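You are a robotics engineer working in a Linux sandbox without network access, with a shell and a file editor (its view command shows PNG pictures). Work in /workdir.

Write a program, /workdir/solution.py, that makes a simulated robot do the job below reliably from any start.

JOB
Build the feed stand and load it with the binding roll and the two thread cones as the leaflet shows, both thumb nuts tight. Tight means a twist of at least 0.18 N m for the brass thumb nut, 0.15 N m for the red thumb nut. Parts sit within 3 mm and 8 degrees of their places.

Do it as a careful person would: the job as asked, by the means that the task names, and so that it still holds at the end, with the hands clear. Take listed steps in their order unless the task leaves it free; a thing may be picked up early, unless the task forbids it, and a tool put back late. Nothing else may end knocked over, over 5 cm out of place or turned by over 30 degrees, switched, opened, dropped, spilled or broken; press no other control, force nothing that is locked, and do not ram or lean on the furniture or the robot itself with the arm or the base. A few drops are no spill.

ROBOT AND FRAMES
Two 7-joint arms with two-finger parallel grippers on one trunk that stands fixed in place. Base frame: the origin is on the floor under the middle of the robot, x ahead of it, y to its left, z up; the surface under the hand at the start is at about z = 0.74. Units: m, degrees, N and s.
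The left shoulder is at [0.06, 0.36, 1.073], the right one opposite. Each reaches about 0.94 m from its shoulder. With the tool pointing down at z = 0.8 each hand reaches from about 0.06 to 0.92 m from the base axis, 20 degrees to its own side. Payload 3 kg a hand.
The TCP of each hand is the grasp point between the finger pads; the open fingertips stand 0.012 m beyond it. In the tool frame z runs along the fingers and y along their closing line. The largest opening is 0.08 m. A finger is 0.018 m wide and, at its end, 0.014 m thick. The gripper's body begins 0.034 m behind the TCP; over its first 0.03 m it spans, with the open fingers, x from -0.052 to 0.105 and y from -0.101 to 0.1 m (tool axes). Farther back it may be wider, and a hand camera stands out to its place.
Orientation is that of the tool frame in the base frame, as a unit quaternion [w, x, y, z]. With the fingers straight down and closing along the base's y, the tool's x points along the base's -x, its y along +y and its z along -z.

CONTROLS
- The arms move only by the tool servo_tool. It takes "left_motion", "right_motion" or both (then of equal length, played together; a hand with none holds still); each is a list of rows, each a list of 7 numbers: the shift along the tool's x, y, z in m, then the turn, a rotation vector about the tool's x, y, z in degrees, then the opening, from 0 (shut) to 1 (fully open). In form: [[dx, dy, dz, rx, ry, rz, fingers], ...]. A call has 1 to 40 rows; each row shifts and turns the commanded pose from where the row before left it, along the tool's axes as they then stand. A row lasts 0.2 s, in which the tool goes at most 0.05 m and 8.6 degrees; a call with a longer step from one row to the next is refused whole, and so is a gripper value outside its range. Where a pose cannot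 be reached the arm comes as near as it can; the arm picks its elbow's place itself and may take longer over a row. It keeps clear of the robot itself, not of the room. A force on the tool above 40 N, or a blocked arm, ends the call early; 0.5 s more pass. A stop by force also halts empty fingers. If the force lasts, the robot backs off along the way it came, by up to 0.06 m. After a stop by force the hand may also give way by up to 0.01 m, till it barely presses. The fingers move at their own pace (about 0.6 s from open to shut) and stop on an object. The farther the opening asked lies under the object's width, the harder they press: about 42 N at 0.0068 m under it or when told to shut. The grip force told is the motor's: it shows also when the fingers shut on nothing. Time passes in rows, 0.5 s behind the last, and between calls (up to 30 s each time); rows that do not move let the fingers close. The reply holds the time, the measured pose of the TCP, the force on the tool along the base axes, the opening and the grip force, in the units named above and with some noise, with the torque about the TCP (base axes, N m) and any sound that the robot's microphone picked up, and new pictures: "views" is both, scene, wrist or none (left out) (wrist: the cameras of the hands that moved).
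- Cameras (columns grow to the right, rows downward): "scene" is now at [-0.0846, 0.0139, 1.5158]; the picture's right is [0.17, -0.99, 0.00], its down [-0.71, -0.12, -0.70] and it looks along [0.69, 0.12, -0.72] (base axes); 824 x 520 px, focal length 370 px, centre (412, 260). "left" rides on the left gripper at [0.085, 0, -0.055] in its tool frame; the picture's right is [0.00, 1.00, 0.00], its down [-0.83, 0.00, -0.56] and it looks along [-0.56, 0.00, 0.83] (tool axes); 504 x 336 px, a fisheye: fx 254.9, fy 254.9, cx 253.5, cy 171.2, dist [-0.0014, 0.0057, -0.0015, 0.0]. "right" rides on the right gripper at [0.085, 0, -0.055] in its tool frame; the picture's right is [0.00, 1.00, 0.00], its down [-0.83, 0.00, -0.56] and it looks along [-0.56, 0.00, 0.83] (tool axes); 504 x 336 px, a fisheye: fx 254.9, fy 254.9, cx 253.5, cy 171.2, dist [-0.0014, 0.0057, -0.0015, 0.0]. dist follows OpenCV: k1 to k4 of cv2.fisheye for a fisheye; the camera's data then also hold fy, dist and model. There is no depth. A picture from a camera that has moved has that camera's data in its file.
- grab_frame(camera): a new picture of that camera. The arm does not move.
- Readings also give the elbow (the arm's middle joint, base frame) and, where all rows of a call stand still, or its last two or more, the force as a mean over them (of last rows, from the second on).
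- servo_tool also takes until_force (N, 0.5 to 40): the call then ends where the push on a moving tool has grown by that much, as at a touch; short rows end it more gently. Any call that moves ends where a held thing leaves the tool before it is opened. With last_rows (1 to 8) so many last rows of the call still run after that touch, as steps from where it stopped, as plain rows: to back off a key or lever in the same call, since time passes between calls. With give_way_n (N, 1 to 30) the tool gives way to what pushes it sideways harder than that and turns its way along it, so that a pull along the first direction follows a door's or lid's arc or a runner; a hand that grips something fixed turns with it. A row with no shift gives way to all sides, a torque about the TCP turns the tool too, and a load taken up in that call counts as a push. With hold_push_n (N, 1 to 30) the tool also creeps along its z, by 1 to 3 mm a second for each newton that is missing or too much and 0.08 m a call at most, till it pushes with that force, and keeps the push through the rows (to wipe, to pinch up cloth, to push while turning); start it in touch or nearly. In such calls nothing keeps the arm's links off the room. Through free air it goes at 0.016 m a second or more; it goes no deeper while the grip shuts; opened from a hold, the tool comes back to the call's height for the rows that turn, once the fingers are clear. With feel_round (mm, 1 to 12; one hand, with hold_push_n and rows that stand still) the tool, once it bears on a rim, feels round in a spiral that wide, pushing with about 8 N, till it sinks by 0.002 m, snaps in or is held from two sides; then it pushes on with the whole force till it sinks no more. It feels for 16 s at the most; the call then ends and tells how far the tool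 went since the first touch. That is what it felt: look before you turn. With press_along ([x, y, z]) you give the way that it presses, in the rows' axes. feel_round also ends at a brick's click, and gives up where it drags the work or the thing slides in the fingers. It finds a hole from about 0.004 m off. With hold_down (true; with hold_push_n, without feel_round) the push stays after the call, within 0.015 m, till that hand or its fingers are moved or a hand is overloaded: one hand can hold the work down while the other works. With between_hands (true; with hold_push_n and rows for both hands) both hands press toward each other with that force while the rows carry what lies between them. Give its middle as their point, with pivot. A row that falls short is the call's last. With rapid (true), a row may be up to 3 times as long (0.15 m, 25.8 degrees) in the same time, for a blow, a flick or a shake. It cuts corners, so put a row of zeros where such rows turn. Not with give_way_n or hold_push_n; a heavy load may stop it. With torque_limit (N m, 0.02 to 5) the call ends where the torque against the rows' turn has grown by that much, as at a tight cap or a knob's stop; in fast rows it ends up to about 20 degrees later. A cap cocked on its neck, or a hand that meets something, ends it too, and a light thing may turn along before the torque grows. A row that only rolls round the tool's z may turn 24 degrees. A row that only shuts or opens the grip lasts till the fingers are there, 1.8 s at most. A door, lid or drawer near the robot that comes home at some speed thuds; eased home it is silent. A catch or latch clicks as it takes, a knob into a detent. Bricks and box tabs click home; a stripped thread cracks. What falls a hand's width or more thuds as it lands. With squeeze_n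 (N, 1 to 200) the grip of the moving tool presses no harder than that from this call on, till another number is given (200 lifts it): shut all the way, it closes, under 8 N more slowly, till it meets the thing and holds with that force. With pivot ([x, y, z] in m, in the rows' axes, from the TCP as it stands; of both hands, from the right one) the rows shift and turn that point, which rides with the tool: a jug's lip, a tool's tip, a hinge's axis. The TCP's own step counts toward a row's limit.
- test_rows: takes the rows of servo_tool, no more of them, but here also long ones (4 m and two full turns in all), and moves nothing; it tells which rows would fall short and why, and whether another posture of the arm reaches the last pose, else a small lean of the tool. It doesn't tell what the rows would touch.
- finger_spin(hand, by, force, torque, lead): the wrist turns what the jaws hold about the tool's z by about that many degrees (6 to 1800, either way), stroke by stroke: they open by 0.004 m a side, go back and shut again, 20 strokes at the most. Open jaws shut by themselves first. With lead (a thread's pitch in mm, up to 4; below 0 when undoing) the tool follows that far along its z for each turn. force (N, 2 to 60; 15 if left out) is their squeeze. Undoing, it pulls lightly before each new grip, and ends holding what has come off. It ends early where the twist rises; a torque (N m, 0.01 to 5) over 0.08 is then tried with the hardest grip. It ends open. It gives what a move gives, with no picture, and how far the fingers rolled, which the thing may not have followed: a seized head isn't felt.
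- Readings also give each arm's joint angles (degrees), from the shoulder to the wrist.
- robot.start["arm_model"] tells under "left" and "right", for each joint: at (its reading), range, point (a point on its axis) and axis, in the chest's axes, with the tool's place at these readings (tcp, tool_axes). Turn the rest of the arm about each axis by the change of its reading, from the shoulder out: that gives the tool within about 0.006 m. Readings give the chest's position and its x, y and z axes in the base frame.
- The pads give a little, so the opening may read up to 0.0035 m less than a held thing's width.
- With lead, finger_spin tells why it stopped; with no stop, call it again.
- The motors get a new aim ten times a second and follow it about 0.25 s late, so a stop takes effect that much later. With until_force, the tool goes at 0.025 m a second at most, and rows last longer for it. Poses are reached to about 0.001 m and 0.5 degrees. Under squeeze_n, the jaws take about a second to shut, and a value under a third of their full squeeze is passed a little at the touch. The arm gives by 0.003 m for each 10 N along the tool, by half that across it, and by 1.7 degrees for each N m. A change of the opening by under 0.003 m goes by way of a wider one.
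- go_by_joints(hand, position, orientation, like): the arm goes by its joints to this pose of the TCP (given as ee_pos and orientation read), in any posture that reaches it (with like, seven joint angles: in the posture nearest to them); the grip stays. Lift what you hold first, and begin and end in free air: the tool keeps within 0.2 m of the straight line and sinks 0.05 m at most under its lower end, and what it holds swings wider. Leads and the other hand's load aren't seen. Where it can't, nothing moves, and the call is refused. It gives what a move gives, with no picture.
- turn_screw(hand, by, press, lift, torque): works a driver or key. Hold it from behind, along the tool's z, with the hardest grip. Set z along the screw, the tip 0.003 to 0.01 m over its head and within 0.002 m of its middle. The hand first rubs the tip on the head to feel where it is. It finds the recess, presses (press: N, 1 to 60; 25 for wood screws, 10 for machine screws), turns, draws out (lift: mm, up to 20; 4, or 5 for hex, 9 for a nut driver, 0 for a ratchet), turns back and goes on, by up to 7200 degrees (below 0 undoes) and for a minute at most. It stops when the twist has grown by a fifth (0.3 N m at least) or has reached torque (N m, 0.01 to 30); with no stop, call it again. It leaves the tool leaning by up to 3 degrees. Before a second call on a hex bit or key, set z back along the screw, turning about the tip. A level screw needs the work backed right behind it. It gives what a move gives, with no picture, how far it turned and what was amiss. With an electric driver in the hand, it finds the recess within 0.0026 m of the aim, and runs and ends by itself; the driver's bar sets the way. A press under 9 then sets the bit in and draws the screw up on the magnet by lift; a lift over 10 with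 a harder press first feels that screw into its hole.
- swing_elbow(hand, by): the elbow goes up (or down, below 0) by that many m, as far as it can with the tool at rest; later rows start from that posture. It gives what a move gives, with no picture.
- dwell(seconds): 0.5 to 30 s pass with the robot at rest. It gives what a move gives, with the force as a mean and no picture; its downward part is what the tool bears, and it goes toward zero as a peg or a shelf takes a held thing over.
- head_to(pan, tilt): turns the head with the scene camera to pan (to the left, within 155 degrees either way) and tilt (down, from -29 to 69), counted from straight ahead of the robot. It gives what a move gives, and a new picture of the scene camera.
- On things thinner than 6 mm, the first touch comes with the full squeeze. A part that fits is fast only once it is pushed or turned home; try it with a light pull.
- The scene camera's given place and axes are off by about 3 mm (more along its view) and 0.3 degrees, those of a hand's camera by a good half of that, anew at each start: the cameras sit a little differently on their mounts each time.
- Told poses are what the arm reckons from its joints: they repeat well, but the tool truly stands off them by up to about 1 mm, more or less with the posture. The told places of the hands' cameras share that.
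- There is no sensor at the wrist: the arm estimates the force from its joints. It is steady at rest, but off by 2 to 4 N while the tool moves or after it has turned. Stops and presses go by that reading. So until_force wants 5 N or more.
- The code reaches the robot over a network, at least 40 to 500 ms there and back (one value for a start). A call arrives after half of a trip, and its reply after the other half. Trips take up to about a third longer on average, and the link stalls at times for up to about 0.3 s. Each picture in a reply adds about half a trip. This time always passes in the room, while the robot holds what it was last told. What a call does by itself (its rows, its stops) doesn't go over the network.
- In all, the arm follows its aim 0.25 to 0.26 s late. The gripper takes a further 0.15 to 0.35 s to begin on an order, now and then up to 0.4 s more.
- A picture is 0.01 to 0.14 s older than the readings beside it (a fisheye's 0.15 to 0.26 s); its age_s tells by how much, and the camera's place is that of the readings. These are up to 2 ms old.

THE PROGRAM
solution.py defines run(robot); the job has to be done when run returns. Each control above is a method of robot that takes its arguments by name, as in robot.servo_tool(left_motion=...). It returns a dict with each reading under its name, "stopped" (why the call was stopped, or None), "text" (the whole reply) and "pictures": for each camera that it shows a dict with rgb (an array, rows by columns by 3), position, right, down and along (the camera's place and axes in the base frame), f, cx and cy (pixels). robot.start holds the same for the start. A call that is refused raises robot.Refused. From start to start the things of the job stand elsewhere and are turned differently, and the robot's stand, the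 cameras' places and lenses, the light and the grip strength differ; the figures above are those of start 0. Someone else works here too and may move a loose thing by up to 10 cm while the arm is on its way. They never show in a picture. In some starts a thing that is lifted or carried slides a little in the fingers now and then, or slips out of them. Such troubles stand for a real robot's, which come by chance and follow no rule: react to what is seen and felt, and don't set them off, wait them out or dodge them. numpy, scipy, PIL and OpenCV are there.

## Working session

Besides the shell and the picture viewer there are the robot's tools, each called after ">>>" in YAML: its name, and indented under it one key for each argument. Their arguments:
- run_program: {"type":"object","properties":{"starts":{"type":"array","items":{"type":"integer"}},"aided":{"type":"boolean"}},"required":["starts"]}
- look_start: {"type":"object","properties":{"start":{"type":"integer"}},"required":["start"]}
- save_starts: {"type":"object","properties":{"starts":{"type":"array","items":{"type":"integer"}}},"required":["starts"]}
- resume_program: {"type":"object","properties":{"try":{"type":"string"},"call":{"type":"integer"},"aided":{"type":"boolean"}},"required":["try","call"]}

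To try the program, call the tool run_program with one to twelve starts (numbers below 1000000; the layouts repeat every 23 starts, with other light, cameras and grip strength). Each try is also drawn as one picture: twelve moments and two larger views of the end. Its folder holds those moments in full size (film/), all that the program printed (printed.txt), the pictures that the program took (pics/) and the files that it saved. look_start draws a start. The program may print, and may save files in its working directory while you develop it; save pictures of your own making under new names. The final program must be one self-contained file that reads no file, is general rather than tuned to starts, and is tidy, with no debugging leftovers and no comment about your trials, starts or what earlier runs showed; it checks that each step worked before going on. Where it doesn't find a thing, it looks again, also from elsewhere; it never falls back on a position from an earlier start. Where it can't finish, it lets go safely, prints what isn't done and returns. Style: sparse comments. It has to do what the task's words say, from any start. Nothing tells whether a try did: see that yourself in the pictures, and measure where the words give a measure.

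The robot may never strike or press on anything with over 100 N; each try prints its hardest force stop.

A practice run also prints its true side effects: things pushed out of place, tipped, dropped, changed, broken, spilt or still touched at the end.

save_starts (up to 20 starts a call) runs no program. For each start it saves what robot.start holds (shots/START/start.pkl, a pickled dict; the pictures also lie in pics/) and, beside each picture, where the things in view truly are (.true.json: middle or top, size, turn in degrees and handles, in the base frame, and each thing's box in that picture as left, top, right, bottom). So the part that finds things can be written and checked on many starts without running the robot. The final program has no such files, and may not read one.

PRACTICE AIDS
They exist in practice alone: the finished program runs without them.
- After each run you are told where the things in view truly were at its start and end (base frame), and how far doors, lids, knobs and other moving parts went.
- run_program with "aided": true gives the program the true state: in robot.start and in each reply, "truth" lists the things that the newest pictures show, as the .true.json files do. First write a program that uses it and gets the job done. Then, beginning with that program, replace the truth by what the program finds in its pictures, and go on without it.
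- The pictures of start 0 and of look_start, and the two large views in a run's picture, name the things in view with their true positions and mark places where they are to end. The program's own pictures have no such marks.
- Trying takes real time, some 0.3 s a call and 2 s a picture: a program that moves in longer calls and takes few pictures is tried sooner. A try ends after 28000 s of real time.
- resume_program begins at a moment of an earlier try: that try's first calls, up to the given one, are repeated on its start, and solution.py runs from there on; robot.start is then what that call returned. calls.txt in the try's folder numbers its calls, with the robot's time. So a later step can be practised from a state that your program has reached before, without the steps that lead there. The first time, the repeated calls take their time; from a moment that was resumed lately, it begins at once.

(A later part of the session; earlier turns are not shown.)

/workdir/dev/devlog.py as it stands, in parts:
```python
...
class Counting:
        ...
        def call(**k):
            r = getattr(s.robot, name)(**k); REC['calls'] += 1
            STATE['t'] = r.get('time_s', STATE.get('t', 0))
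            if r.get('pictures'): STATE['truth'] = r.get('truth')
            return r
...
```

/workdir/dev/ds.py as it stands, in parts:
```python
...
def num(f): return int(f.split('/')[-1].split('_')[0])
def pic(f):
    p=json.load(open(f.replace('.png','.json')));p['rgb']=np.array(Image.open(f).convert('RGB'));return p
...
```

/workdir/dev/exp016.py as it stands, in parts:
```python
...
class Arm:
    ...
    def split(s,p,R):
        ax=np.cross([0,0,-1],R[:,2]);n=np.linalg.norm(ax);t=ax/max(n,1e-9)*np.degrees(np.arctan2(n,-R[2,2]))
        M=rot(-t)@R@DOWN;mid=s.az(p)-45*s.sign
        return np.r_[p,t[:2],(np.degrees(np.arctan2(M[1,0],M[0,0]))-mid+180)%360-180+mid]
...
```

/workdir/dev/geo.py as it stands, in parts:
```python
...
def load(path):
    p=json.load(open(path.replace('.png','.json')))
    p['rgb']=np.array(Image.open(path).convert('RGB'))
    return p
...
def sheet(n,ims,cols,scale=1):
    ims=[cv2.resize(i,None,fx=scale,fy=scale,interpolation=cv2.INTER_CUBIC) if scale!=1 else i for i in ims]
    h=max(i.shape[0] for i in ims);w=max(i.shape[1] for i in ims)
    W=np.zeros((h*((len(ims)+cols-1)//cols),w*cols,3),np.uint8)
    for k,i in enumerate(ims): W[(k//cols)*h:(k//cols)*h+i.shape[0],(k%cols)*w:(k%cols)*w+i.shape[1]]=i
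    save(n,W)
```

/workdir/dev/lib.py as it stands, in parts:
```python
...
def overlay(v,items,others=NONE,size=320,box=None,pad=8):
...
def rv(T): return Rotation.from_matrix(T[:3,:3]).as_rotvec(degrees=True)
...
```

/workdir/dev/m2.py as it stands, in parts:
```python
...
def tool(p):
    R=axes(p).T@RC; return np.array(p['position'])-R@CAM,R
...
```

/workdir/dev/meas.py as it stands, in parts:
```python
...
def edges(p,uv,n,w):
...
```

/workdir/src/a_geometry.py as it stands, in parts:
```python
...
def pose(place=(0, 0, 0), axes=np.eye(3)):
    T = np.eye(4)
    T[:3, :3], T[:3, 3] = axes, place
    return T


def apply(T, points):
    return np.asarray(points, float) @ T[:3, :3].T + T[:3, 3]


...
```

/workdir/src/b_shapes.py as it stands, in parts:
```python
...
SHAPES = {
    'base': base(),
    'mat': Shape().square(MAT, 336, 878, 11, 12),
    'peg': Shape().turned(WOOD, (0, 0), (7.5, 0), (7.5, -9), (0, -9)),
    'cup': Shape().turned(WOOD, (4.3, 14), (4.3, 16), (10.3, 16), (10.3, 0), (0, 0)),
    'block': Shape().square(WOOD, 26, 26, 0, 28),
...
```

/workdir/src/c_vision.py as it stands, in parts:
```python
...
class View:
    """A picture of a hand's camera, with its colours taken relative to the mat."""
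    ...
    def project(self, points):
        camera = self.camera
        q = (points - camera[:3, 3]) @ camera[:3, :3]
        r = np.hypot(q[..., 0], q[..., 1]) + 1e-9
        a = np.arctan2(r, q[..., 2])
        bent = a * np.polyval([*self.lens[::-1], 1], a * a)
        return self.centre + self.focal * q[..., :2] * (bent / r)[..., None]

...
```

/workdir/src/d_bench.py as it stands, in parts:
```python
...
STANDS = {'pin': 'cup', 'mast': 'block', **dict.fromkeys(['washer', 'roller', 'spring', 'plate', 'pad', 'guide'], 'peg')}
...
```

```bash
cd /workdir && cat src/h_job.py dev/devlog.py dev/lib.py build.py dev/bundle.py; cat dev/exp009.py
```

```text
# ---------------------------------------------------------------- the job

# Each step: the part, its post, the height of its foot over the base's foot, and the height at which it meets the post.
STEPS = [('roller', ROLLER_PIN, 12, 47), ('washer', SPINDLE, 12, 86), ('white flange', SPINDLE, 16, 86),
         ('roll', SPINDLE, 31, 86), ('yellow flange', SPINDLE, 44, 86), ('spring', SPINDLE, 61, 86),
         ('brass nut', SPINDLE, 78.3, 86),
         *[(name, socket, *heights) for name, *heights in (('pin', 12, 29.6), ('plate', 30, 96), ('pad', 33, 96), ('holder', 41, 96))
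           for socket in SOCKETS],
         ('black cone', SOCKETS[0], 41, 96), ('red cone', SOCKETS[1], 41, 96),
         ('mast', MAST_SOCKET, 12, 42), ('guide', MAST_SOCKET, 161, 180), ('red nut', MAST_SOCKET, 183, 192.5)]
THREAD_PITCH = {'brass nut': 1.25, 'red nut': 1.0}
HUB_HEIGHT = 12


class Job:
    def __init__(self, robot):
        self.bench, self.arms = Bench(), [Arm(robot, side) for side in ('left', 'right')]
        self.planner = Planner(self.bench, self.arms)
        self.eyes = Eyes(self.bench, self.arms, self.planner)
        self.posts = {}

    def pick(self, plan):
        """Takes a part as planned, unless it turns out to lie otherwise."""
        arm, thing, eyes = plan.arm, plan.thing, self.eyes
        on_part, out = inverse(thing.T) @ plan.tool, way_out(thing)
        arm.opening, views = plan.grip.width + FINGER_ROOM, []
        for lookout in (self.planner.lookout(arm, plan.tool, out), None):
            views.append(eyes.travel(arm, shifted(thing.T @ on_part, 28 * out) if lookout is None else lookout, look=True))
            if not eyes.inspect(thing, views):
                thing.lose()
                return False
            change = inverse(plan.tool) @ thing.T @ on_part
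            if np.linalg.norm(change[:3, 3]) > 5 or tilt(change) > 6:
                return False
        tool = thing.T @ on_part
        arm.move(shifted(tool, 20 * out))
        if arm.feel(tool, 4, 10) > 2.5 and arm.feel(tool, 2, 10) > 2.5:
            raise Trouble(f'the fingers met something at the {thing.name}')
        arm.fingers(0, squeeze_n=GRASPS[thing.name][1])
        log('grip', arm, plan)
        if not -6 < arm.width - plan.grip.width < 4:
            raise Trouble(f'the fingers missed the {thing.name}')
        self.bench.lift(thing)
        arm.held, arm.grip_width = thing, plan.grip.width
        arm.hold = shifted(inverse(on_part), (inverse(arm.tool) @ tool)[:3, 3] * [1, 0, 1])
        arm.move(shifted(arm.tool, 45 * out), step=12)
        return True

    def lower(self, arm, goal):
        """Brings the held part onto its goal, down to where it can be let go."""
        thing, views = arm.held, []
        for nudges in ([0], [0], [0, 90, 180, 270], [0, 45, 135, 225, 315], [0]):
            cost, spin, release = self.planner.placing(arm, thing, inverse(arm.hold), arm.grip_width, goal)
            if cost == np.inf:
                break

            def at(height, nudge=0):
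                aside = turn(z=nudge) @ [1.3 * bool(nudge), 0, height]
                return goal.T @ pose(aside) @ spin @ inverse(arm.hold)

            views.append(self.eyes.travel(arm, at(goal.entry + HOVER), look=True))
            moved = self.eyes.inspect_hold(arm, views[-1])
            if goal.host:
                self.eyes.inspect_host(goal, views[-1:])
            if moved > 3:
                continue
            for nudge in nudges:
                arm.move(at(goal.entry + 5, nudge))
                if not goal.host or goal.kind == 'thread':
                    left = arm.feel(at(goal.entry - 2, nudge), 1.2, 6)
                    log('touch', arm, left)
                    if left < 4.5:
                        return spin
                    continue
                left = arm.feel(at(goal.entry - 5, nudge), 1.2, 7)
                log('entry', arm, left)
                if left < 2:
                    left = arm.feel(at(release + 4), 5, 9)
                    left = arm.feel(at(release - (release == 0)), 1.5, 8)
                    log('down', arm, left)
                    return spin
        raise Trouble(f'the {thing.name} would not go to its place')

    def let_go(self, arm):
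        arm.held = None
        arm.fingers(arm.grip_width + FINGER_ROOM)

    def put(self, arm, goal):
        thing = arm.held
        spin = self.lower(arm, goal)
        if goal.kind == 'thread':
            self.screw(arm, goal)
        else:
            self.let_go(arm)
        thing.T = goal.T @ spin
        clear = max(goal.T[2, 3] + goal.entry + 25 - (arm.tool @ arm.hold)[2, 3], 0) + 20
        arm.move(raised(arm.tool, 20), step=10)
        view = arm.move(raised(arm.tool, clear), look=True)
        if goal.kind == 'hub':
            goal, view = self.centre_roll(arm, thing, goal, spin[:3, 3])
        if not goal.host:
            if not self.eyes.inspect(thing, [view]):
                thing.lose()
            return
        height = self.eyes.height_on_post(thing, goal, [view], [0])
        if height is None or abs(height) > 2.5:
            thing.lose()
            raise Trouble(f'the {thing.name} does not sit in its place')
        thing.seated, thing.host = True, goal.host

    def centre_roll(self, arm, roll, goal, aside):
        """Pushes the roll with two fingers till it drops over the hub."""
        arm.opening = 60
        self.eyes.travel(arm, raised(goal.T @ pusher(aside, 72), 60))
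        arm.move(goal.T @ pusher(aside, 72), step=15)
        arm.feel(goal.T @ pusher(aside, 52), 3, 9)
        left = arm.feel(goal.T @ pusher(aside, 45), 1.2, 8)
        log('push', arm, left)
        view = arm.move(goal.T @ pusher(aside, 54), raised(goal.T @ pusher(aside, 54), 85), step=25, look=True)
        return Goal(goal.host, raised(goal.offset, -HUB_HEIGHT)), view

    def stroke(self, arm, start, squeeze, rate, count):
        """Grips, turns clockwise, lets go and winds back. The fingers slip once the nut holds against them."""
        arm.move(start)
        arm.fingers(0, squeeze_n=squeeze)
        gripped = arm.width > arm.grip_width - 6
        arm.follow([spun(arm.tool, rate * k) for k in range(1, count + 1)])
        log('stroke', arm, squeeze)
        self.let_go(arm)
        back = int(rate * count / 20) + 1
        arm.follow([spun(arm.tool, -rate * count * k / back) for k in range(1, back + 1)])
        if not gripped:
            raise Trouble('the nut has left its post')

    def screw(self, arm, goal):
        """Runs the nut down with a light grip till it sinks no more, then tightens it with a firm one."""
        nut, pitch = arm.held, THREAD_PITCH[arm.held.name]
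        axes, reach = arm.tool[:3, :3], arm.hold[2, 3]
        arm.held = None

        def at(height):
            return pose(goal.T[:3, 3] + goal.T[:3, 2] * (height + reach), axes)

        height = goal.entry
        for _ in range(9):
            for k in range(3):
                self.stroke(arm, at(max(height - (k + 0.5) * pitch * 2 / 3, 0)), 11, 20, 12)
            view = arm.move(at(height + 25), look=True)
            self.eyes.inspect_host(goal, [view])
            before, height = height, self.eyes.height_on_post(nut, goal, [view], np.arange(-1, goal.entry + 2, 2))
            log('height', height)
            if height is None:
                raise Trouble(f'the {nut.name} is not on its post')
            if before - height < 0.6 * pitch and height < 2:
                break
        else:
            raise Trouble(f'the {nut.name} does not go down')
        for _ in range(2):
            self.stroke(arm, at(height), 34, 5, 14)

    def recover(self):
        """Frees the hands after a step has gone wrong."""
        for arm in self.arms:
            thing = arm.held
            if thing and arm.width > arm.grip_width - 6:
                arm.follow(arm.line(arm.tool, raised(arm.tool, 40), 15))
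                self.put(arm, next(self.planner.spots(thing, arm.tool[:3, 3]))[0])
            elif apart(arm.tool[:3, 3], arm.rest[:3, 3]) > 20:
                if thing:
                    thing.lose()
                arm.held = None
                arm.fingers(min(max(arm.opening, arm.width + FINGER_ROOM), 80))
                arm.follow(arm.line(arm.tool, raised(arm.tool, max(30, 900 - arm.tool[2, 3])), 15))

    def goal(self, name, post, foot, entry):
        kind = 'hub' if name == 'roll' else 'thread' if name in THREAD_PITCH else 'post'
        if post in self.posts:
            return Goal(self.posts[post], pose(UP * (foot - 12)), entry - foot, kind)
        return Goal(self.bench.base, pose((*post, foot)), entry - foot, kind)

    def fit(self, name, post, foot, entry):
        """Does one step of the leaflet."""
        goal = self.goal(name, post, foot, entry)
        things = [part for part in self.bench.parts if part.name == name and not part.seated]
        for _ in range(14):
            try:
                for thing in things:
                    if thing.T is None:
                        self.eyes.seek(thing)
                plan = self.planner.next_move(things, goal)
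                log('plan', name, plan, goal)
                if not plan.arm:
                    things[0].lose()
                    raise Trouble(f'there is no way to take the {name}')
                if self.pick(plan):
                    self.put(plan.arm, plan.goal)
                if plan.thing.seated:
                    if name in ('pin', 'mast'):
                        self.posts[post] = plan.thing
                    return
            except Trouble as trouble:
                print(f'Trying again: {trouble}.')
                log('trouble', self)
                self.recover()
        raise Trouble(f'the {name} could not be fitted')

    def build(self):
        steps = list(STEPS)
        try:
            self.eyes.survey()
            while steps:
                self.fit(*steps[0])
                steps.pop(0)
            print('The feed stand is built and loaded, and both thumb nuts are tight.')
        except Trouble as trouble:
            print(f'Stopped: {trouble}. Not fitted: {", ".join(step[0] for step in steps)}.')
        for arm in self.arms:
            arm.move(raised(arm.tool, max(0, 1020 - arm.tool[2, 3])), arm.rest)


def run(robot):
    Job(robot).build()


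# ---- development logging
import pickle, time
REC = dict(views={}, fits=[], calls=0, moves=[])
STATE = {}
def _r(v, n=1): return np.round(np.asarray(v, float), n).tolist()
def _rv(T): return Rotation.from_matrix(T[:3, :3]).as_rotvec(degrees=True)
def _d(A, B, at=None):
    at = np.zeros(3) if at is None else at
    return '%s %s' % (_r(apply(B, at) - apply(A, at)), _r(_rv(pose(axes=B[:3, :3] @ A[:3, :3].T))))
LINES = []
def say(*a):
    LINES.append('%4d %5.0f ' % (REC['calls'], STATE.get('t', 0)) + ' '.join(map(str, a)))
    open('log.txt', 'a').write(LINES[-1] + '\n')
def _fit(kind, thing, T, views, **k):
    b = STATE['job'].bench
    REC['fits'].append(dict(kind=kind, name=thing.name, standing=thing.standing, before=thing.T, T=T, views=[v.id for v in views], others=b.screens(thing), call=REC['calls'], **k))
TRUE = {'washer': 'washer', 'white flange': 'white', 'roll': 'binding', 'yellow flange': 'yellow', 'spring': 'spring', 'roller': 'roller', 'pin': 'spool pin', 'plate': 'plate', 'pad': 'foam', 'holder': 'holder', 'black cone': 'black thread', 'red cone': 'red thread'}
def _true(thing, T):
    mid = apply(T, UP * thing.shape.height / 2)
    L = [t for t in STATE.get('truth') or [] if TRUE.get(thing.name, '?') in t['name']]
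    if not L: return ''
    t = min(L, key=lambda t: np.linalg.norm(mid - 1000 * np.array(t['centre'])))
    return 'TRUE-est %s tilt %s' % (_r(1000 * np.array(t['centre']) - mid), t['tilt'])
def log(kind, *a):
    if kind == 'follow':
        arm, part, opt = a
        REC['moves'].append((REC['calls'], arm.side, part[-1], arm.tool, arm.force, arm.width, arm.reply[arm.side + '_joint angles'], opt))
        if arm.reply['stopped'] and 'until_force' not in opt: say('STOPPED', arm.reply['stopped'], _r(arm.tool[:3, 3]))
        extra = [l for l in arm.reply['text'].split('\n') if any(w in l.lower() for w in ('sound', 'thud', 'crack', 'click', 'heard', 'microphone'))]
        if extra: say('SOUND', extra)
    elif kind == 'view':
        arm, v = a; v.id = REC['calls']
        REC['views'][v.id] = dict(side=arm.side, tool=arm.tool, width=arm.width, mount=arm.mount, mat_colour=v.mat_colour, truth=arm.reply.get('truth'))
    elif kind == 'base': say('base', _r(a[0][:3, 3]), _r(_rv(a[0])), _r(a[1], 2))
    elif kind == 'calibrated': say('calibrated', a[0].side, _r(a[1][:3, 3]), _r(_rv(a[1]), 2), 'mount', _r(a[0].mount[:3, 3]), _r(_rv(a[0].mount), 2), _r(a[2], 2))
    elif kind == 'found': say('found', a[0].name, _r(a[1], 2), *(() if a[0].T is None else (_r(a[0].T[:3, 3]), 't%d' % tilt(a[0].T), a[0].standing)))
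    elif kind == 'inspect':
        t, T, views, score, share = a; _fit(kind, t, T, views, score=score); say('  inspect', t.name, _d(t.T, T), 'score %.2f share %.2f' % (score, share), _true(t, T))
    elif kind == 'hold':
        arm, firm, slid, views, scores = a; t = arm.held; I = inverse(arm.tool); _fit(kind, t, firm, views, slid=slid, scores=scores)
        say('  hold', 'firm', _d(I @ t.T, I @ firm), 'slid', _d(I @ t.T, I @ slid), _r(scores, 2), _true(t, firm))
    elif kind == 'host':
        t, T, views, share = a; _fit(kind, t, T, views, score=share); say('  host', t.name, _d(t.T, T, UP * t.shape.height), 'share %.2f' % share, 'at', _r(T[:3, 3]), 't%.1f' % tilt(T))
    elif kind == 'onpost':
        t, goal, T, views, score, share = a; _fit(kind, t, T, views, score=score); say('  onpost', t.name, _r(T[:3, 3] - goal.T[:3, 3]), 't%.1f' % tilt(T), 'score %.2f share %.2f' % (score, share), _true(t, T))
    elif kind == 'plan':
        name, p, goal = a
        say('PLAN', name, *(('none',) if not p.arm else (p.thing.name, p.arm.side, 'cost %.1f pitch %d' % (p.cost, angle(p.grip.tool[:3, 2], -UP)), 'from', _r(p.thing.T[:3, 3], 0), '' if p.goal is goal else 'to %s' % _r(p.goal.T[:3, 3], 0))))
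        pickle.dump(REC, open('rec.pkl', 'wb'))
    elif kind == 'grip': say('  grip w %.1f (%.1f) F %s' % (a[0].width, a[1].grip.width, _r(a[0].force)), a[0].reply[a[0].side + '_grasp_force'])
    elif kind in ('touch', 'entry', 'down', 'push'): say('  ' + kind, 'left %.1f F %s' % (a[1], _r(a[0].force)), 'z %.1f' % a[0].tool[2, 3], 'stop' if a[0].reply['stopped'] else '')
    elif kind == 'stroke': say('    stroke', a[1], 'w %.1f F %s M %s z %.1f' % (a[0].width, _r(a[0].force), a[0].reply[a[0].side + '_moment'], a[0].tool[2, 3]), a[0].reply[a[0].side + '_grasp_force'])
    elif kind == 'trouble':
        import sys
        say('TROUBLE', sys.exc_info()[1]); pickle.dump(a[0].bench, open('bench%d.pkl' % REC['calls'], 'wb')) if False else None
    else: say(kind, *a)
class Counting:
    def __init__(s, robot): s.robot = robot; s.start = robot.start; s.Refused = robot.Refused
    def __getattr__(s, name):
        def call(**k):
            r = getattr(s.robot, name)(**k); REC['calls'] += 1
            STATE['t'] = r.get('time_s', STATE.get('t', 0))
            if r.get('pictures'): STATE['truth'] = r.get('truth')
            return r
        return call
def run(robot):
    job = STATE['job'] = Job(Counting(robot))
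    try:
        job.build()
    finally:
        REC['end'] = [(t.name, t.T, t.seated) for t in [job.bench.base] + job.bench.parts]
        pickle.dump(REC, open('rec.pkl', 'wb'))
import sys,glob,os
sys.path.insert(0,'/workdir/dev')
from ds import *
for _f in sorted(glob.glob('/workdir/src/[a-z]_*.py')): exec(compile(open(_f).read(),_f,'exec'))
NONE=np.zeros((0,5))
def views_of(d):
    out={}
    for side in ('left','right'):
        mount=np.eye(4);col=None;out[side]=[]
        for s in d['shots']:
            if s['side']!=side: continue
            v=View(s['pic'],pose(s['p'],s['R']),80,mount,col);col=v.mat_colour;v.rgb=s['pic']['rgb'];v.tag=s['tag'];out[side].append(v)
    return out
def overlay(v,items,others=NONE,size=320,box=None,pad=8):
    R=[v.features(sh,T,others)[0] for sh,T in items];R=np.vstack(R)
    if not len(R): return np.zeros((size,size,3),np.uint8)
    uv=v.project(R[:,:3]);b=uv if box is None else v.project(box)
    c=(b.min(0)+b.max(0))/2;h=(b.max(0)-b.min(0)).max()/2+pad;k=size/2/h
    M=np.array([[-k,0,size/2+k*c[0]],[0,-k,size/2+k*c[1]]])
    im=cv2.warpAffine((255*(v.rgb/255.)**0.7).astype(np.uint8),M,(size,size),flags=cv2.INTER_CUBIC)
    for q,r in zip(uv@M[:,:2].T+M[:,2],R): cv2.circle(im,tuple(int(a) for a in np.round(q)),1,(255,0,255) if r[6:9].any() else (0,255,255),-1)
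    return im
PAL=np.array([(255,0,0),(255,140,0),(255,255,0),(0,200,0),(0,80,255),(150,100,50),(0,0,0),(255,255,255),(255,0,255),(120,160,150)],float)
def classes(v):
    m=v.colours.reshape(11,*v.clear.shape)[:10].copy();m[8]*=0.6;m[9]*=0.5
    im=np.where((m.max(0)>0.3)[...,None],PAL[m.argmax(0)],70)*(0.4+0.6*v.clear[...,None])
    return im.astype(np.uint8)[::-1,::-1]
import pickle
def calibrated(k):
    d=data(k);V=views_of(d);C=pickle.load(open('/workdir/dev/calib.pkl','rb'))
    for side in V: V[side][0].mount[:]=C[k,side][0]
    d['base']=C[k,'left'][1];d['bases']={s:C[k,s][1] for s in V}
    return d,V
def rv(T): return Rotation.from_matrix(T[:3,:3]).as_rotvec(degrees=True)
TRUE={'washer':'washer','white flange':'white','roll':'binding','yellow flange':'yellow','spring':'spring','roller':'roller','pin':'spool pin','plate':'plate','pad':'foam','holder':'holder','black cone':'black thread','red cone':'red thread'}
def true_err(d,name,T):
    mid=apply(T,UP*SHAPES[name].height/2)
    if name=='mast': return np.linalg.norm(mid-[845,-338+d['off'],842]),0
    if name=='guide': return np.linalg.norm(mid-[863.5,181+d['off'],772]),0
    if name not in TRUE: return -1,0
    return min((np.linalg.norm(mid-1000*np.array(t['centre'])),t['tilt']) for t in d['start'] if TRUE[name] in t['name'])
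def log(*a,**k): pass
def bench_of(k):
    b=Bench();b.base.T,b.mat,P=pickle.load(open('/workdir/dev/found%d.pkl'%k,'rb'))
    for t,(T,st) in zip(b.parts,P): t.T,t.standing=T,st
    return b
class Fake:
    start={s+k:v for s,y in (('left',.38),('right',-.38)) for k,v in (('_opening',.08),('_orientation',[0,0,1,0]),('_ee_pos',[.43,y,1.1]),('_ft_force',[0,0,0]))}
"""python build.py [final]: joins src/ into solution.py"""
import glob, re, sys
text = ''.join(open(f).read() + '\n' for f in sorted(glob.glob('/workdir/src/[a-z]_*.py'))).rstrip('\n') + '\n'
text = re.sub(r'\n{4,}', '\n\n\n', text)
if sys.argv[1:] == ['final']:
    text = re.sub(r'^ *log\(.*\n', '', text, flags=re.M)
else:
    text += open('/workdir/dev/devlog.py').read()
compile(text, 'solution.py', 'exec')
open('/workdir/solution.py', 'w').write(text)
print(len(text.split('\n')), 'lines')
from lib import *
from scipy.spatial import cKDTree
import scipy.sparse as sp, scipy.sparse.linalg as spl
def rv(T): return Rotation.from_matrix(T[:3,:3]).as_rotvec(degrees=True)
def bundle(make,dims,groups,sp_pose,sp_mount,sp_view,sp_lens=(1e-3,)*3,windows=(4,3,2,1.5,1.5,1.5),sp_dim=1.0,others=NONE):
    """groups: list of dict(T, views); views share .mount per group"""
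    names=list(dims);nd=len(names);d0=np.array([dims[k] for k in names],float)
    spread=[np.full(nd,sp_dim)];pos=nd
    for g in groups:
        g['i']=pos;spread+=[sp_pose,sp_mount,sp_lens];pos+=15
        for v in g['views']: v.i=pos;spread.append(sp_view);pos+=6
    spread=np.maximum(np.concatenate(spread),1e-3);x=np.zeros(pos);P=sp.diags(1/spread**2)
    for w in windows:
        cur=dict(zip(names,d0+x[:nd]));sh=make(**cur);alt=[make(**{**cur,k:cur[k]+0.01}) for k in names]
        J=[];O=[];W=[];tags=[]
        for g in groups:
            T=g['T'];mid=apply(T,UP*sh.height/2)
            for v in g['views']:
                rows,_=v.features(sh,T,g.get('others',others))
                if len(rows)<8: continue
                o,wt,bp=edge_offsets(v,rows,w);ax=v.camera[:3,:3];e=apply(np.linalg.inv(T),v.eye);loc=apply(np.linalg.inv(T),rows[:,:3])
                jd=np.zeros((len(rows),nd))
                for n,a in enumerate(alt):
                    q=a.outline(e)[:,:3];dd,ii=cKDTree(q).query(loc);jd[:,n]=np.where(dd<0.05,dot((q[ii]-loc)@T[:3,:3].T,bp)*100,0)
                pix,_,nrm,_=edge_frames(v,rows)
                cam=np.c_[-bp@ax,-np.radians(np.cross(rows[:,:3]-v.eye,bp))@ax]
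                blocks=[(0,jd),(g['i'],np.c_[bp,np.radians(np.cross(rows[:,:3]-mid,bp)),cam,dot(pix-v.centre,nrm)/255,nrm]),(v.i,cam)]
                r=np.concatenate([np.repeat(np.arange(len(rows)),b.shape[1]) for i,b in blocks]);c=np.concatenate([np.tile(i+np.arange(b.shape[1]),len(rows)) for i,b in blocks])
                J.append(sp.csr_matrix((np.concatenate([b.ravel() for i,b in blocks]),(r,c)),shape=(len(rows),pos)));O.append(o);W.append(wt)
        J=sp.vstack(J).tocsr();O=np.concatenate(O);W=np.concatenate(W);ch=np.zeros(pos)
        for _ in range(5):
            m=O-J@ch;t=W/(1+(m/(0.25*w))**2);A=J.T@sp.diags(t)
            ch=spl.spsolve((A@J+P).tocsc(),A@O-P@x)
        x+=ch
        for g in groups:
            c=ch[g['i']:g['i']+15];mid=apply(g['T'],UP*sh.height/2);g['T']=pose(mid+c[:3],turn(*c[3:6]))@shifted(g['T'],-mid)
            mt=g['views'][0].mount;mt[:]=mt@pose(c[6:9],turn(*c[9:12]));g['x']=x[g['i']:g['i']+15]
            for v in g['views']:
                v.focal=v.focal*(1+c[12]/255);v.centre=v.centre+c[13:15]
                e=ch[v.i:v.i+6];v.told=v.told@pose(e[:3],turn(*e[3:]));v.x=x[v.i:v.i+6]
    good=W>0.3
    print('  median miss',np.median(abs(m[good])).round(3),'share',np.mean((abs(m)<0.8)&(W>0.1)).round(2),{k:round(float(a),2) for k,a in zip(names,d0+x[:nd])})
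    return dict(zip(names,d0+x[:nd]))
import numpy as np
from scipy.spatial.transform import Rotation as Rot
DOWN=np.array([[-1.,0,0],[0,1,0],[0,0,-1]])
def Rz(a): return Rot.from_euler('z',a,degrees=True).as_matrix()
def Ry(a): return Rot.from_euler('y',a,degrees=True).as_matrix()
def Rx(a): return Rot.from_euler('x',a,degrees=True).as_matrix()
def q2R(q): return Rot.from_quat([q[1],q[2],q[3],q[0]]).as_matrix()
class Arm:
    def __init__(s,robot,side):
        s.robot=robot;s.side=side;s.r=robot.start;s.sync();s.g=min(1,s.r[side+'_opening']/0.08)
    def sync(s):
        s.p=np.array(s.r[s.side+'_ee_pos']);s.R=q2R(s.r[s.side+'_orientation'])
    def rows(s,p,R,g,step=0.04,turn=8):
        p=np.array(p,float)
        rv=Rot.from_matrix(s.R.T@R).as_rotvec(degrees=True)
        n=int(max(1,np.ceil(np.linalg.norm(p-s.p)/step),np.ceil(np.linalg.norm(rv)/turn)))
        out=[];Rc=s.R;dR=Rot.from_rotvec(rv/n,degrees=True).as_matrix()
        for i in range(n):
            out.append([float(v) for v in [*(Rc.T@(p-s.p)/n),*(rv/n),g]]);Rc=Rc@dR
        s.g=g
        return out
    def go(s,p=None,R=None,g=None,step=0.04,turn=8,views='none',hold=0,**kw):
        p=s.p if p is None else np.array(p);R=s.R if R is None else R
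        rows=s.rows(p,R,s.g if g is None else g,step,turn)
        rows+=[[0,0,0,0,0,0,s.g]]*hold
        while rows:
            s.r=s.robot.servo_tool(**{s.side+'_motion':rows[:40]},views=views if len(rows)<=40 else 'none',**kw);rows=rows[40:]
            if s.r['stopped']:
                print('stopped',s.r['stopped']);break
        s.sync()
        return s.r
    def say(s,p,R):
        print(s.side,s.r['time_s'],'err',((s.p-p)*1000).round(1),Rot.from_matrix(s.R@R.T).as_rotvec(degrees=True).round(2),s.r[s.side+'_joint angles'],s.r[s.side+'_ft_force'],s.r[s.side+'_elbow'],s.r[s.side+'_opening'])
    def cam(s,c,R,**kw):
        return s.go(np.array(c)-R@np.array([0.085,0,-0.055]),R,**kw)
    def shot(s):
        return s.robot.grab_frame(camera=s.side)
def short(A,tag):
    r=A.r;s=A.side
    print(tag,r['time_s'],(A.p*1000).round(1),'F',r[s+'_ft_force'],'w',r[s+'_opening'],r[s+'_grasp_force'],[l for l in r['text'].split('\n') if not l.split(':')[0].startswith(('time','left_','right_','chest','head')) and 'joints allow' not in l])
def truth(r,name):
    print('   ',[(t['centre'],t['tilt'],t['foot_top_z']) for t in r.get('truth',[]) if name in t['name']])
def run(robot):
    L=Arm(robot,'left');R=Arm(robot,'right')
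    off=[t for t in robot.start['truth'] if 'washer' in t['name']][0]['centre'][1]*1000-292
    six=off<-10
    E={'left':[-.3,-1.1,-.7] if six else [-1.26,.87,0],'right':[-1.15,.55,-.7]}
    def go(A,p,yaw=0,g=None,tilt=0,**k):
        A.go((np.array(p,float)+E[A.side])/1000,Rz(yaw)@Ry(-tilt)@DOWN if abs(yaw)<170 else Ry(-tilt)@Rz(yaw)@DOWN,g=None if g is None else g/80,**k)
    def pick(A,p,w,H=880,yaw=0,sq=20,tilt=0):
        go(A,[p[0],p[1],H],yaw,w,tilt);go(A,[p[0],p[1],p[2]+20],yaw,tilt=tilt,hold=1);go(A,p,yaw,tilt=tilt,step=0.01,hold=1);A.shot()
        A.go(g=0,squeeze_n=sq,hold=3);short(A,'grip')
        go(A,[p[0],p[1],p[2]+25],yaw,tilt=tilt,step=0.01);go(A,[p[0],p[1],H],yaw,tilt=tilt,hold=1);A.shot()
    def place(A,p,z0,w,name,H=880,yaw=0,tilt=0,F=8):
        go(A,[p[0],p[1],H],yaw,tilt=tilt);go(A,[p[0],p[1],z0+4],yaw,tilt=tilt,hold=1);go(A,[p[0],p[1],z0],yaw,tilt=tilt,hold=2);truth(A.shot(),name)
        go(A,p,yaw,tilt=tilt,step=0.004,until_force=F);short(A,name)
        if w is None: return
        A.go(g=w/80,hold=3);A.go([A.p[0],A.p[1],H/1000],hold=1);truth(A.shot(),name)
    B=np.array([695,60+off])
    if six:
        R.go([0.5,-0.4,1.1]);S=B+[0,100]
        pick(L,[593,245,780],40);place(L,[*(B+[-55,30]),778],822,35,'roller')
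        pick(L,[720,242,769],70);place(L,[*S,808],850,65,'washer')
        pick(L,[753,429,768.5],60,yaw=0);place(L,[*S,808],858,55,'white')
        pick(L,[820-33*np.cos(np.radians(-20)),248-33*np.sin(np.radians(-20)),777],36,yaw=70,sq=40)
        c=S+Rz(70)[:2,:2]@[-13.5,33]
        place(L,[*c,807],870,34,'roll',yaw=70,H=890)
        go(L,[*(S+Rz(70)[:2,:2]@[-70,0]),890],70,60);go(L,[*(S+Rz(70)[:2,:2]@[-70,0]),801],70,hold=1);truth(L.shot(),'roll')
        go(L,[*(S+Rz(70)[:2,:2]@[-44,0]),801],70,step=0.003,until_force=7);short(L,'push')
        go(L,[*(S+Rz(70)[:2,:2]@[-55,0]),801],70);go(L,[*(S+Rz(70)[:2,:2]@[-55,0]),880],70,hold=1);truth(L.shot(),'roll')
        pick(L,[590,363,768.5],55);place(L,[*S,808],858,50,'yellow')
        pick(L,[653,272,775],35,sq=10);place(L,[*S,822],856,30,'spring')
        pick(L,[566.3,121.1,767],50);place(L,[*S,840],857,None,'spring',F=6)
        for i in range(3):
            L.r=robot.finger_spin(hand='left',by=720,force=15,torque=0.25,lead=1.25);L.sync();short(L,'spin');truth(L.shot(),'spring')
        go(L,[*S,900],g=80,hold=1);L.shot()
    else:
        L.go([0.5,0.3,1.1]);P=[B+[-18,-22],B+[-18,-120]]
        for y,s in zip((-155,-207),P):
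            pick(R,[593,y,822],30,H=940,yaw=90 );place(R,[*s,828],856,25,'pin',H=940,yaw=90)
        for y,s in zip((-168,-256),P):
            pick(R,[825+10,y,770],78,H=900,tilt=0);place(R,[*s,820],862,72,'plate',H=900)
        for y,s in zip((-168,-256),P):
            pick(R,[747,y,770],70,H=900,sq=10);place(R,[*s,820],862,66,'pad',H=900)
        for q,s in zip(((555,27),(648,-335)),P):
            pick(R,[*q,786],50,H=920,yaw=90 if q[1]<0 else 0);place(R,[*s,825],888,45,'holder',H=920,yaw=90)
        for q,s in zip(((777,-366,832),(655,-420,820)),P):
            pick(R,q,60,H=990,yaw=0);place(R,[*s,870],934,55,'cone',H=990,yaw=0)
        pick(R,[844,-338,910],35,H=1075,sq=40);place(R,[*(B+[46.5,-71]),912],955,30,'xx',H=1075,F=12)
        go(R,[600,-300,1100],g=80)
        go(L,[700,250,1050],-90);go(L,[800,181,1000],-179.99,tilt=18)
        pick(L,[863.5,181,782],36,H=860,yaw=-179.99,tilt=18)
        go(L,[800,181,1000],-179.99,tilt=18)
        place(L,[*(B+[46.5,-71]),930],970,36,'xx',H=1000,yaw=-179.99,tilt=18,F=10)
```

```bash
cd /workdir && ls runs/020_start5 runs/020_start5/pics | head -80; sed -n 20,70p runs/020_start5/log.txt; cat dev/ds.py; sed -n 1,53p dev/geo.py
```

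```text
runs/020_start5:
calls.txt
film
film.png
log.txt
pics
printed.txt
rec.pkl
solution.py

runs/020_start5/pics:
000_left.json
000_left.png
000_right.json
000_right.png
000_scene.json
000_scene.png
004_left.json
004_left.png
005_left.json
005_left.png
007_left.json
007_left.png
008_left.json
008_left.png
010_left.json
010_left.png
012_left.json
012_left.png
013_left.json
013_left.png
014_left.json
014_left.png
016_left.json
016_left.png
017_left.json
017_left.png
021_right.json
021_right.png
022_right.json
022_right.png
024_right.json
024_right.png
025_right.json
025_right.png
027_right.json
027_right.png
028_right.json
028_right.png
029_right.json
029_right.png
031_right.json
031_right.png
032_right.json
032_right.png
036_left.json
036_left.png
038_left.json
038_left.png
044_left.json
044_left.png
048_left.json
048_left.png
050_left.json
050_left.png
058_left.json
058_left.png
062_left.json
062_left.png
064_left.json
064_left.png
065_left.json
065_left.png
067_left.json
067_left.png
068_left.json
068_left.png
070_left.json
070_left.png
071_left.json
  23    85 found red nut 0.99 [600.9, -388.6, 747.1] t37 False
  23    85 found pin 0.87 [593.7, -155.0, 751.6] t0 True
  23    85 found pin 0.85 [593.6, -207.0, 751.6] t0 True
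  23    85 found spring 0.72 [653.8, 322.1, 760.6] t0 True
  23    85 PLAN roller roller left cost 0.9 pitch 0 from [594.0, 295.0, 760.0] 
  24   104   inspect roller [0.1, -0.4, -0.4] [0.0, 0.0, 0.0] score 0.77 share 0.63 TRUE-est [-0.9, 0.3, 1.0] tilt 0
  25   108   inspect roller [-0.1, 0.3, 0.6] [-0.1, 0.0, 0.0] score 0.63 share 0.57 TRUE-est [-0.8, -0.1, 0.4] tilt 0
  28   113   grip w 15.2 (16.0) F [-1.3, 1.0, 1.7] 17.6
  30   119   hold firm [-0.2, 0.1, -0.1] [-0.0, -0.0, 0.0] slid [-1.7, 0.9, 0.8] [-0.3, 0.0, -0.1] [0.65, 0.72] TRUE-est [-0.6, -0.4, 0.6] tilt 1
  30   119   host base [0.1, -0.3, -0.6] [0.0, -0.0, 0.2] share 0.75 at [696.1, 60.2, 751.2] t0.1
  32   124   entry left 5.6 F [1.9, -0.9, 0.1] z 819.8 stop
  33   127   hold firm [-0.1, -0.0, -0.1] [0.0, -0.1, 0.0] slid [2.6, 0.1, 0.9] [-0.1, 27.1, -0.0] [0.47, 0.69] TRUE-est [-0.9, 0.4, 0.5] tilt 1
  33   127   host base [0.0, -0.2, 0.1] [-0.0, -0.0, 0.0] share 0.73 at [696.2, 60.0, 751.3] t0.1
  34   130   hold firm [-0.1, -0.0, 0.1] [0.0, -0.0, 0.0] slid [-1.1, -0.3, 0.7] [0.2, -1.1, 0.0] [0.71, 0.71] TRUE-est [4.2, 1.1, 0.9] tilt 27
  34   130   host base [-0.6, 0.5, 0.1] [0.0, -0.0, 0.0] share 0.78 at [695.6, 60.5, 751.4] t0.1
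  36   134   entry left 2.0 F [3.3, -2.0, 2.1] z 815.6 
  38   137   down left 30.9 F [3.3, -1.3, -0.7] z 814.0 stop
  41   143   onpost roller [-0.1, -0.2, 1.9] t0.1 score 0.31 share 0.13 TRUE-est [4.8, 0.9, 29.7] tilt 22
  41   143 TROUBLE the roller does not sit in its place
  46   162 found roller 0.0
  50   182 found roller 0.0
  55   205 found roller 0.0
  61   237 found roller 0.0
  62   247 STOPPED stopped in row 9 (left hand): the arm was blocked (forearm on something outside); the commanded pose is now the measured one [440.2, 367.6, 1093.5]
  62   247 TROUBLE the left arm was stopped: stopped in row 9 (left hand): the arm was blocked (forearm on something outside); the commanded pose is now the measured one
  65   258 found roller 0.0
  69   281 found roller 0.0
  70   290 STOPPED stopped in row 10 (left hand): the arm was blocked (forearm on something outside); the commanded pose is now the measured one [454.7, 364.1, 1090.8]
  70   290 TROUBLE the left arm was stopped: stopped in row 10 (left hand): the arm was blocked (forearm on something outside); the commanded pose is now the measured one
  75   305 found roller 0.0
  79   327 found roller 0.0
  80   336 STOPPED stopped in row 10 (left hand): the arm was blocked (forearm on something outside); the commanded pose is now the measured one [467.9, 356.9, 1089.1]
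  80   336 TROUBLE the left arm was stopped: stopped in row 10 (left hand): the arm was blocked (forearm on something outside); the commanded pose is now the measured one
  85   352 found roller 0.0
  89   373 found roller 0.0
  90   383 STOPPED stopped in row 9 (left hand): the arm was blocked (forearm on something outside); the commanded pose is now the measured one [480.9, 352.0, 1085.4]
  90   383 TROUBLE the left arm was stopped: stopped in row 9 (left hand): the arm was blocked (forearm on something outside); the commanded pose is now the measured one
  95   398 found roller 0.0
  99   420 found roller 0.0
 100   428 STOPPED stopped in row 10 (left hand): the arm was blocked; the commanded pose is now the measured one [460.3, 360.1, 1089.5]
 100   428 TROUBLE the left arm was stopped: stopped in row 10 (left hand): the arm was blocked; the commanded pose is now the measured one
 105   443 found roller 0.0
 109   464 found roller 0.0
 110   473 STOPPED stopped in row 10 (left hand): the arm was blocked (forearm on something outside); the commanded pose is now the measured one [471.2, 357.2, 1088.1]
 110   473 TROUBLE the left arm was stopped: stopped in row 10 (left hand): the arm was blocked (forearm on something outside); the commanded pose is now the measured one
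 115   487 found roller 0.0
 119   509 found roller 0.0
 120   516 STOPPED stopped in row 10 (left hand): the arm was blocked (forearm on something outside); the commanded pose is now the measured one [479.6, 352.2, 1085.0]
 120   516 TROUBLE the left arm was stopped: stopped in row 10 (left hand): the arm was blocked (forearm on something outside); the commanded pose is now the measured one
 125   531 found roller 0.0
 129   552 found roller 0.0
import json,glob,sys,numpy as np
from PIL import Image
sys.path.insert(0,'/workdir/dev')
from geo import save,sheet
def folder(k): return glob.glob('/workdir/runs/01[678]_start%d'%(k+23))[0]
def num(f): return int(f.split('/')[-1].split('_')[0])
def pic(f):
    p=json.load(open(f.replace('.png','.json')));p['rgb']=np.array(Image.open(f).convert('RGB'));return p
def data(k):
    d=json.load(open(folder(k)+'/data.json'))
    fs=sorted([f for f in glob.glob(folder(k)+'/pics/*.png') if num(f)>0],key=num)
    assert len(fs)==len(d['shots'])
    for s,f in zip(d['shots'],fs): s['pic']=pic(f);s['p']=np.array(s['p']);s['R']=np.array(s['R'])
    d['off']=[t for t in d['start'] if 'washer' in t['name']][0]['centre'][1]*1000-292
    return d
import json, pickle, numpy as np, cv2
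from PIL import Image
def load(path):
    p=json.load(open(path.replace('.png','.json')))
    p['rgb']=np.array(Image.open(path).convert('RGB'))
    return p
def axes(p):
    R=np.array([p['right'],p['down'],p['along']],float)
    u,_,vt=np.linalg.svd(R); return u@vt
def project(p,P):
    P=np.asarray(P,float)
    q=(P-np.asarray(p['position']))@axes(p).T
    if p.get('model')=='fisheye':
        r=np.hypot(q[...,0],q[...,1]); th=np.arctan2(r,q[...,2]); k=p['dist']
        t2=th*th
        d=th*(1+t2*(k[0]+t2*(k[1]+t2*(k[2]+t2*k[3]))))/np.maximum(r,1e-9)
        return np.stack([p['cx']+p['f']*d*q[...,0],p['cy']+p['fy']*d*q[...,1]],-1)
    return np.stack([p['cx']+p['f']*q[...,0]/q[...,2],p['cy']+p['f']*q[...,1]/q[...,2]],-1)
def ray(p,uv):
    uv=np.asarray(uv,float)
    x=(uv[...,0]-p['cx'])/p['f']; y=(uv[...,1]-p['cy'])/p.get('fy',p['f'])
    if p.get('model')=='fisheye':
        d=np.hypot(x,y); th=d.copy(); k=p['dist']
        for _ in range(6):
            t2=th*th; th=d/(1+t2*(k[0]+t2*(k[1]+t2*(k[2]+t2*k[3]))))
        s=np.sin(th)/np.maximum(d,1e-9)
        v=np.stack([x*s,y*s,np.cos(th)],-1)
    else:
        v=np.stack([x,y,np.ones_like(x)],-1); v/=np.linalg.norm(v,axis=-1,keepdims=True)
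    return v@axes(p)
def onz(p,uv,z):
    r=ray(p,uv); o=np.asarray(p['position'])
    return o+r*((z-o[2])/r[...,2])[...,None]
def tri(obs):
    A=np.zeros((3,3));b=np.zeros(3)
    for p,uv in obs:
        r=ray(p,uv);M=np.eye(3)-np.outer(r,r);A+=M;b+=M@np.asarray(p['position'])
    X=np.linalg.solve(A,b)
    return X,[np.round(project(p,X)-uv,1).tolist() for p,uv in obs]
def plane(p,o,u,v,w,h,res):
    a,b=np.meshgrid(np.arange(int(w/res))*res,np.arange(int(h/res))*res)
    P=np.asarray(o)+a[...,None]*np.asarray(u)+b[...,None]*np.asarray(v)
    m=project(p,P).astype(np.float32)
    return cv2.remap(p['rgb'],m[...,0],m[...,1],cv2.INTER_CUBIC)
def top(p,z,x0,x1,y0,y1,res):
    return plane(p,[x1,y1,z],[0,-1,0],[-1,0,0],y1-y0,x1-x0,res)
def save(n,im): Image.fromarray(np.ascontiguousarray(im)).save('/workdir/pics/'+n+'.png')
def sheet(n,ims,cols,scale=1):
    ims=[cv2.resize(i,None,fx=scale,fy=scale,interpolation=cv2.INTER_CUBIC) if scale!=1 else i for i in ims]
    h=max(i.shape[0] for i in ims);w=max(i.shape[1] for i in ims)
    W=np.zeros((h*((len(ims)+cols-1)//cols),w*cols,3),np.uint8)
    for k,i in enumerate(ims): W[(k//cols)*h:(k//cols)*h+i.shape[0],(k%cols)*w:(k%cols)*w+i.shape[1]]=i
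    save(n,W)
```

```bash
cd /workdir && cat >> dev/lib.py <<'E'
def run_dir(n): return glob.glob('/workdir/runs/%03d_*'%n)[0] if isinstance(n,int) else glob.glob('/workdir/runs/'+n+'*')[0]
class Run:
    def __init__(s,n):
        s.dir=run_dir(n);s.rec=pickle.load(open(s.dir+'/rec.pkl','rb'));s.fits=s.rec['fits']
        fs=sorted([f for f in glob.glob(s.dir+'/pics/*.png') if num(f)>0 and 'scene' not in f],key=num)
        s.files=dict(zip(sorted(s.rec['views']),fs));s.cache={}
    def view(s,i):
        if i not in s.cache:
            r=s.rec['views'][i];p=pic(s.files[i]);v=View(p,r['tool'],r['width'],r['mount'],r['mat_colour']);v.rgb=p['rgb'];v.id=i;v.truth=r['truth'];v.side=r['side'];s.cache[i]=v
        return s.cache[i]
def look_of(f): return SHAPES[f['name']]+SHAPES[STANDS[f['name']]] if f['standing'] else SHAPES[f['name']]
def raw(v,P,size=320,pad=8):
    uv=v.project(P);c=(uv.min(0)+uv.max(0))/2;h=(uv.max(0)-uv.min(0)).max()/2+pad;k=size/2/h
    M=np.array([[-k,0,size/2+k*c[0]],[0,-k,size/2+k*c[1]]])
    return cv2.warpAffine((255*(v.rgb/255.)**0.7).astype(np.uint8),M,(size,size),flags=cv2.INTER_CUBIC)
E
cat > dev/show.py <<'E'
"""show.py run call[,call..] [kind] : overlays of the fits made at these calls"""
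from lib import *
r=Run(sys.argv[1]);calls=[int(c) for c in sys.argv[2].split(',')];ims=[]
for f in r.fits:
    if f['call'] in calls and (len(sys.argv)<4 or f['kind'] in sys.argv[3]):
        v=r.view(f['views'][-1]);sh=look_of(f);box=apply(f['T'],sh.edges[:,:3])
        if f['name']=='base': box=box[np.linalg.norm(box-v.tool[:3,3],axis=1)<160]
        ims+=[raw(v,box,400),overlay(v,[(sh,f['T'])],f['others'],400,box)]
sheet('show',ims,4)
E
cd dev && python show.py 020 24,25,30,34 inspect,hold; python - <<'E'
import pickle,numpy as np
from lib import *
r=Run(20)
for m in r.rec['moves'][22:42]:
    c,side,cmd,got,F,w,j,opt=m
    print(c,side,cmd[:3,3].round(1),(got[:3,3]-cmd[:3,3]).round(2),rv(pose(axes=got[:3,:3]@cmd[:3,:3].T)).round(2),F,round(w,1),j,opt)
E
```

```text
23 right [ 430. -380. 1100.] [-1.2  1.   1.2] [-0.34 -0.11 -0.23] [ 0.5  0.9 -1.1] 80.0 [-24.4, -35.3, 18.9, 146.1, 11.4, 68.0, -12.8] {}
24 left [593.7 295.  851.4] [-0.2   1.56 -1.13] [0.32 0.01 0.24] [-1.8  0.   2.7] 27.2 [-19.8, 21.4, 25.5, 129.5, -17.8, 32.3, -60.3] {}
25 left [593.9 294.7 809. ] [0.22 0.02 0.58] [-0.04  0.15 -0.05] [-3.9 -0.7  6.8] 27.2 [-30.7, 30.9, 35.1, 127.2, -34.5, 31.4, -119.2] {}
26 left [593.7 295.  801.6] [ 0.05 -0.02 -0.33] [-0.07  0.09 -0.05] [-2.6 -2.3  5. ] 27.2 [-30.0, 32.0, 34.1, 127.0, -35.6, 30.6, -118.5] {}
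27 left [593.8 295.1 781.6] [ 0.13 -0.45  0.17] [ 0.04  0.12 -0.05] [-1.1  1.6  2.2] 27.2 [-28.1, 34.6, 31.7, 126.1, -37.9, 29.1, -116.9] {'until_force': 10}
28 left [593.9 294.6 781.8] [0.  0.1 0. ] [0. 0. 0.] [-1.3  1.   1.7] 15.2 [-28.1, 34.5, 31.7, 126.1, -37.9, 29.0, -116.9] {'squeeze_n': 20}
29 left [593.9 294.6 826.8] [-0.16  0.67 -0.5 ] [0. 0. 0.] [-0.3  2.4 -1.8] 15.2 [-32.3, 28.7, 37.1, 128.0, -32.3, 32.8, -120.8] {}
30 left [639.9  90.5 869.9] [0.57 0.13 0.48] [-0.26 -0.18  0.14] [1.  2.6 0.1] 15.2 [-4.2, 35.0, 31.6, 106.3, -24.6, 45.3, -59.6] {}
31 left [639.9  90.2 824.2] [ 0.13 -0.2  -0.33] [ 0.15 -0.24  0.07] [-0.6  2.2  0.5] 15.2 [-1.8, 39.8, 28.5, 105.6, -27.8, 41.5, -57.6] {}
32 left [639.9  90.2 814.2] [0.14 0.41 5.57] [ 0.15 -0.24  0.07] [ 1.9 -0.9  0.1] 15.2 [-1.6, 40.3, 28.3, 105.4, -28.0, 41.2, -57.4] {'until_force': 7}
33 left [640.   90.2 869.2] [ 0.15 -0.47  0.17] [-0.26  0.3   0.1 ] [ 0.9 -1.5 -1.8] 15.2 [-14.1, 40.2, 43.4, 105.0, -35.1, 49.5, -123.4] {}
34 left [647.6  91.5 869. ] [-0.07 -0.05 -0.18] [ 0.22 -0.19 -0.32] [-0.3 -0.5 -1.6] 15.2 [-11.0, 55.5, 45.3, 79.0, -20.7, 81.1, -135.9] {}
35 left [647.   91.8 824.1] [0.29 0.05 0.17] [0.1  0.21 0.28] [ 2.2  1.5 -0.4] 15.2 [-9.8, 59.3, 43.3, 78.6, -21.9, 77.8, -136.0] {}
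36 left [647.   91.8 814.1] [1.29 0.07 1.47] [ 0.02 -0.16 -0.17] [ 3.3 -2.   2.1] 15.2 [-9.6, 60.0, 42.9, 78.5, -22.4, 76.9, -136.5] {'until_force': 7}
37 left [647.   91.8 788.1] [ 1.3  -0.2  25.87] [ 0.03 -0.27 -0.17] [ 3.9 -1.4  0. ] 15.2 [-9.5, 60.1, 42.8, 78.6, -22.4, 76.6, -136.5] {'until_force': 9}
38 left [647.   91.8 783.1] [ 1.2  -0.2  30.87] [-0.27 -0.29  0.02] [ 3.3 -1.3 -0.7] 15.2 [-9.7, 60.1, 42.9, 78.7, -22.2, 76.4, -136.5] {'until_force': 8}
39 left [648.2  91.6 814. ] [-1.1  0.3 -0.2] [ 0.06  0.59 -0.03] [ 0.4  0.4 -2.9] 27.2 [-9.6, 60.2, 42.9, 78.5, -22.0, 76.9, -136.6] {}
40 left [647.1  91.9 833.8] [-0.5  0.6 -0.3] [0. 0. 0.] [ 0.9  2.3 -3.8] 27.2 [-10.2, 58.3, 43.7, 79.0, -21.2, 78.3, -136.4] {}
41 left [646.6  92.5 883.8] [-0.4   0.    0.02] [0. 0. 0.] [ 0.9 -0.1 -2. ] 27.2 [-11.4, 54.0, 45.6, 79.2, -19.2, 82.2, -136.0] {}
42 left [646.2  92.5 883.8] [0. 0. 0.] [0. 0. 0.] [ 1.   0.1 -1.1] 38.0 [-11.4, 54.0, 45.6, 79.2, -19.2, 82.2, -136.0] {}
```

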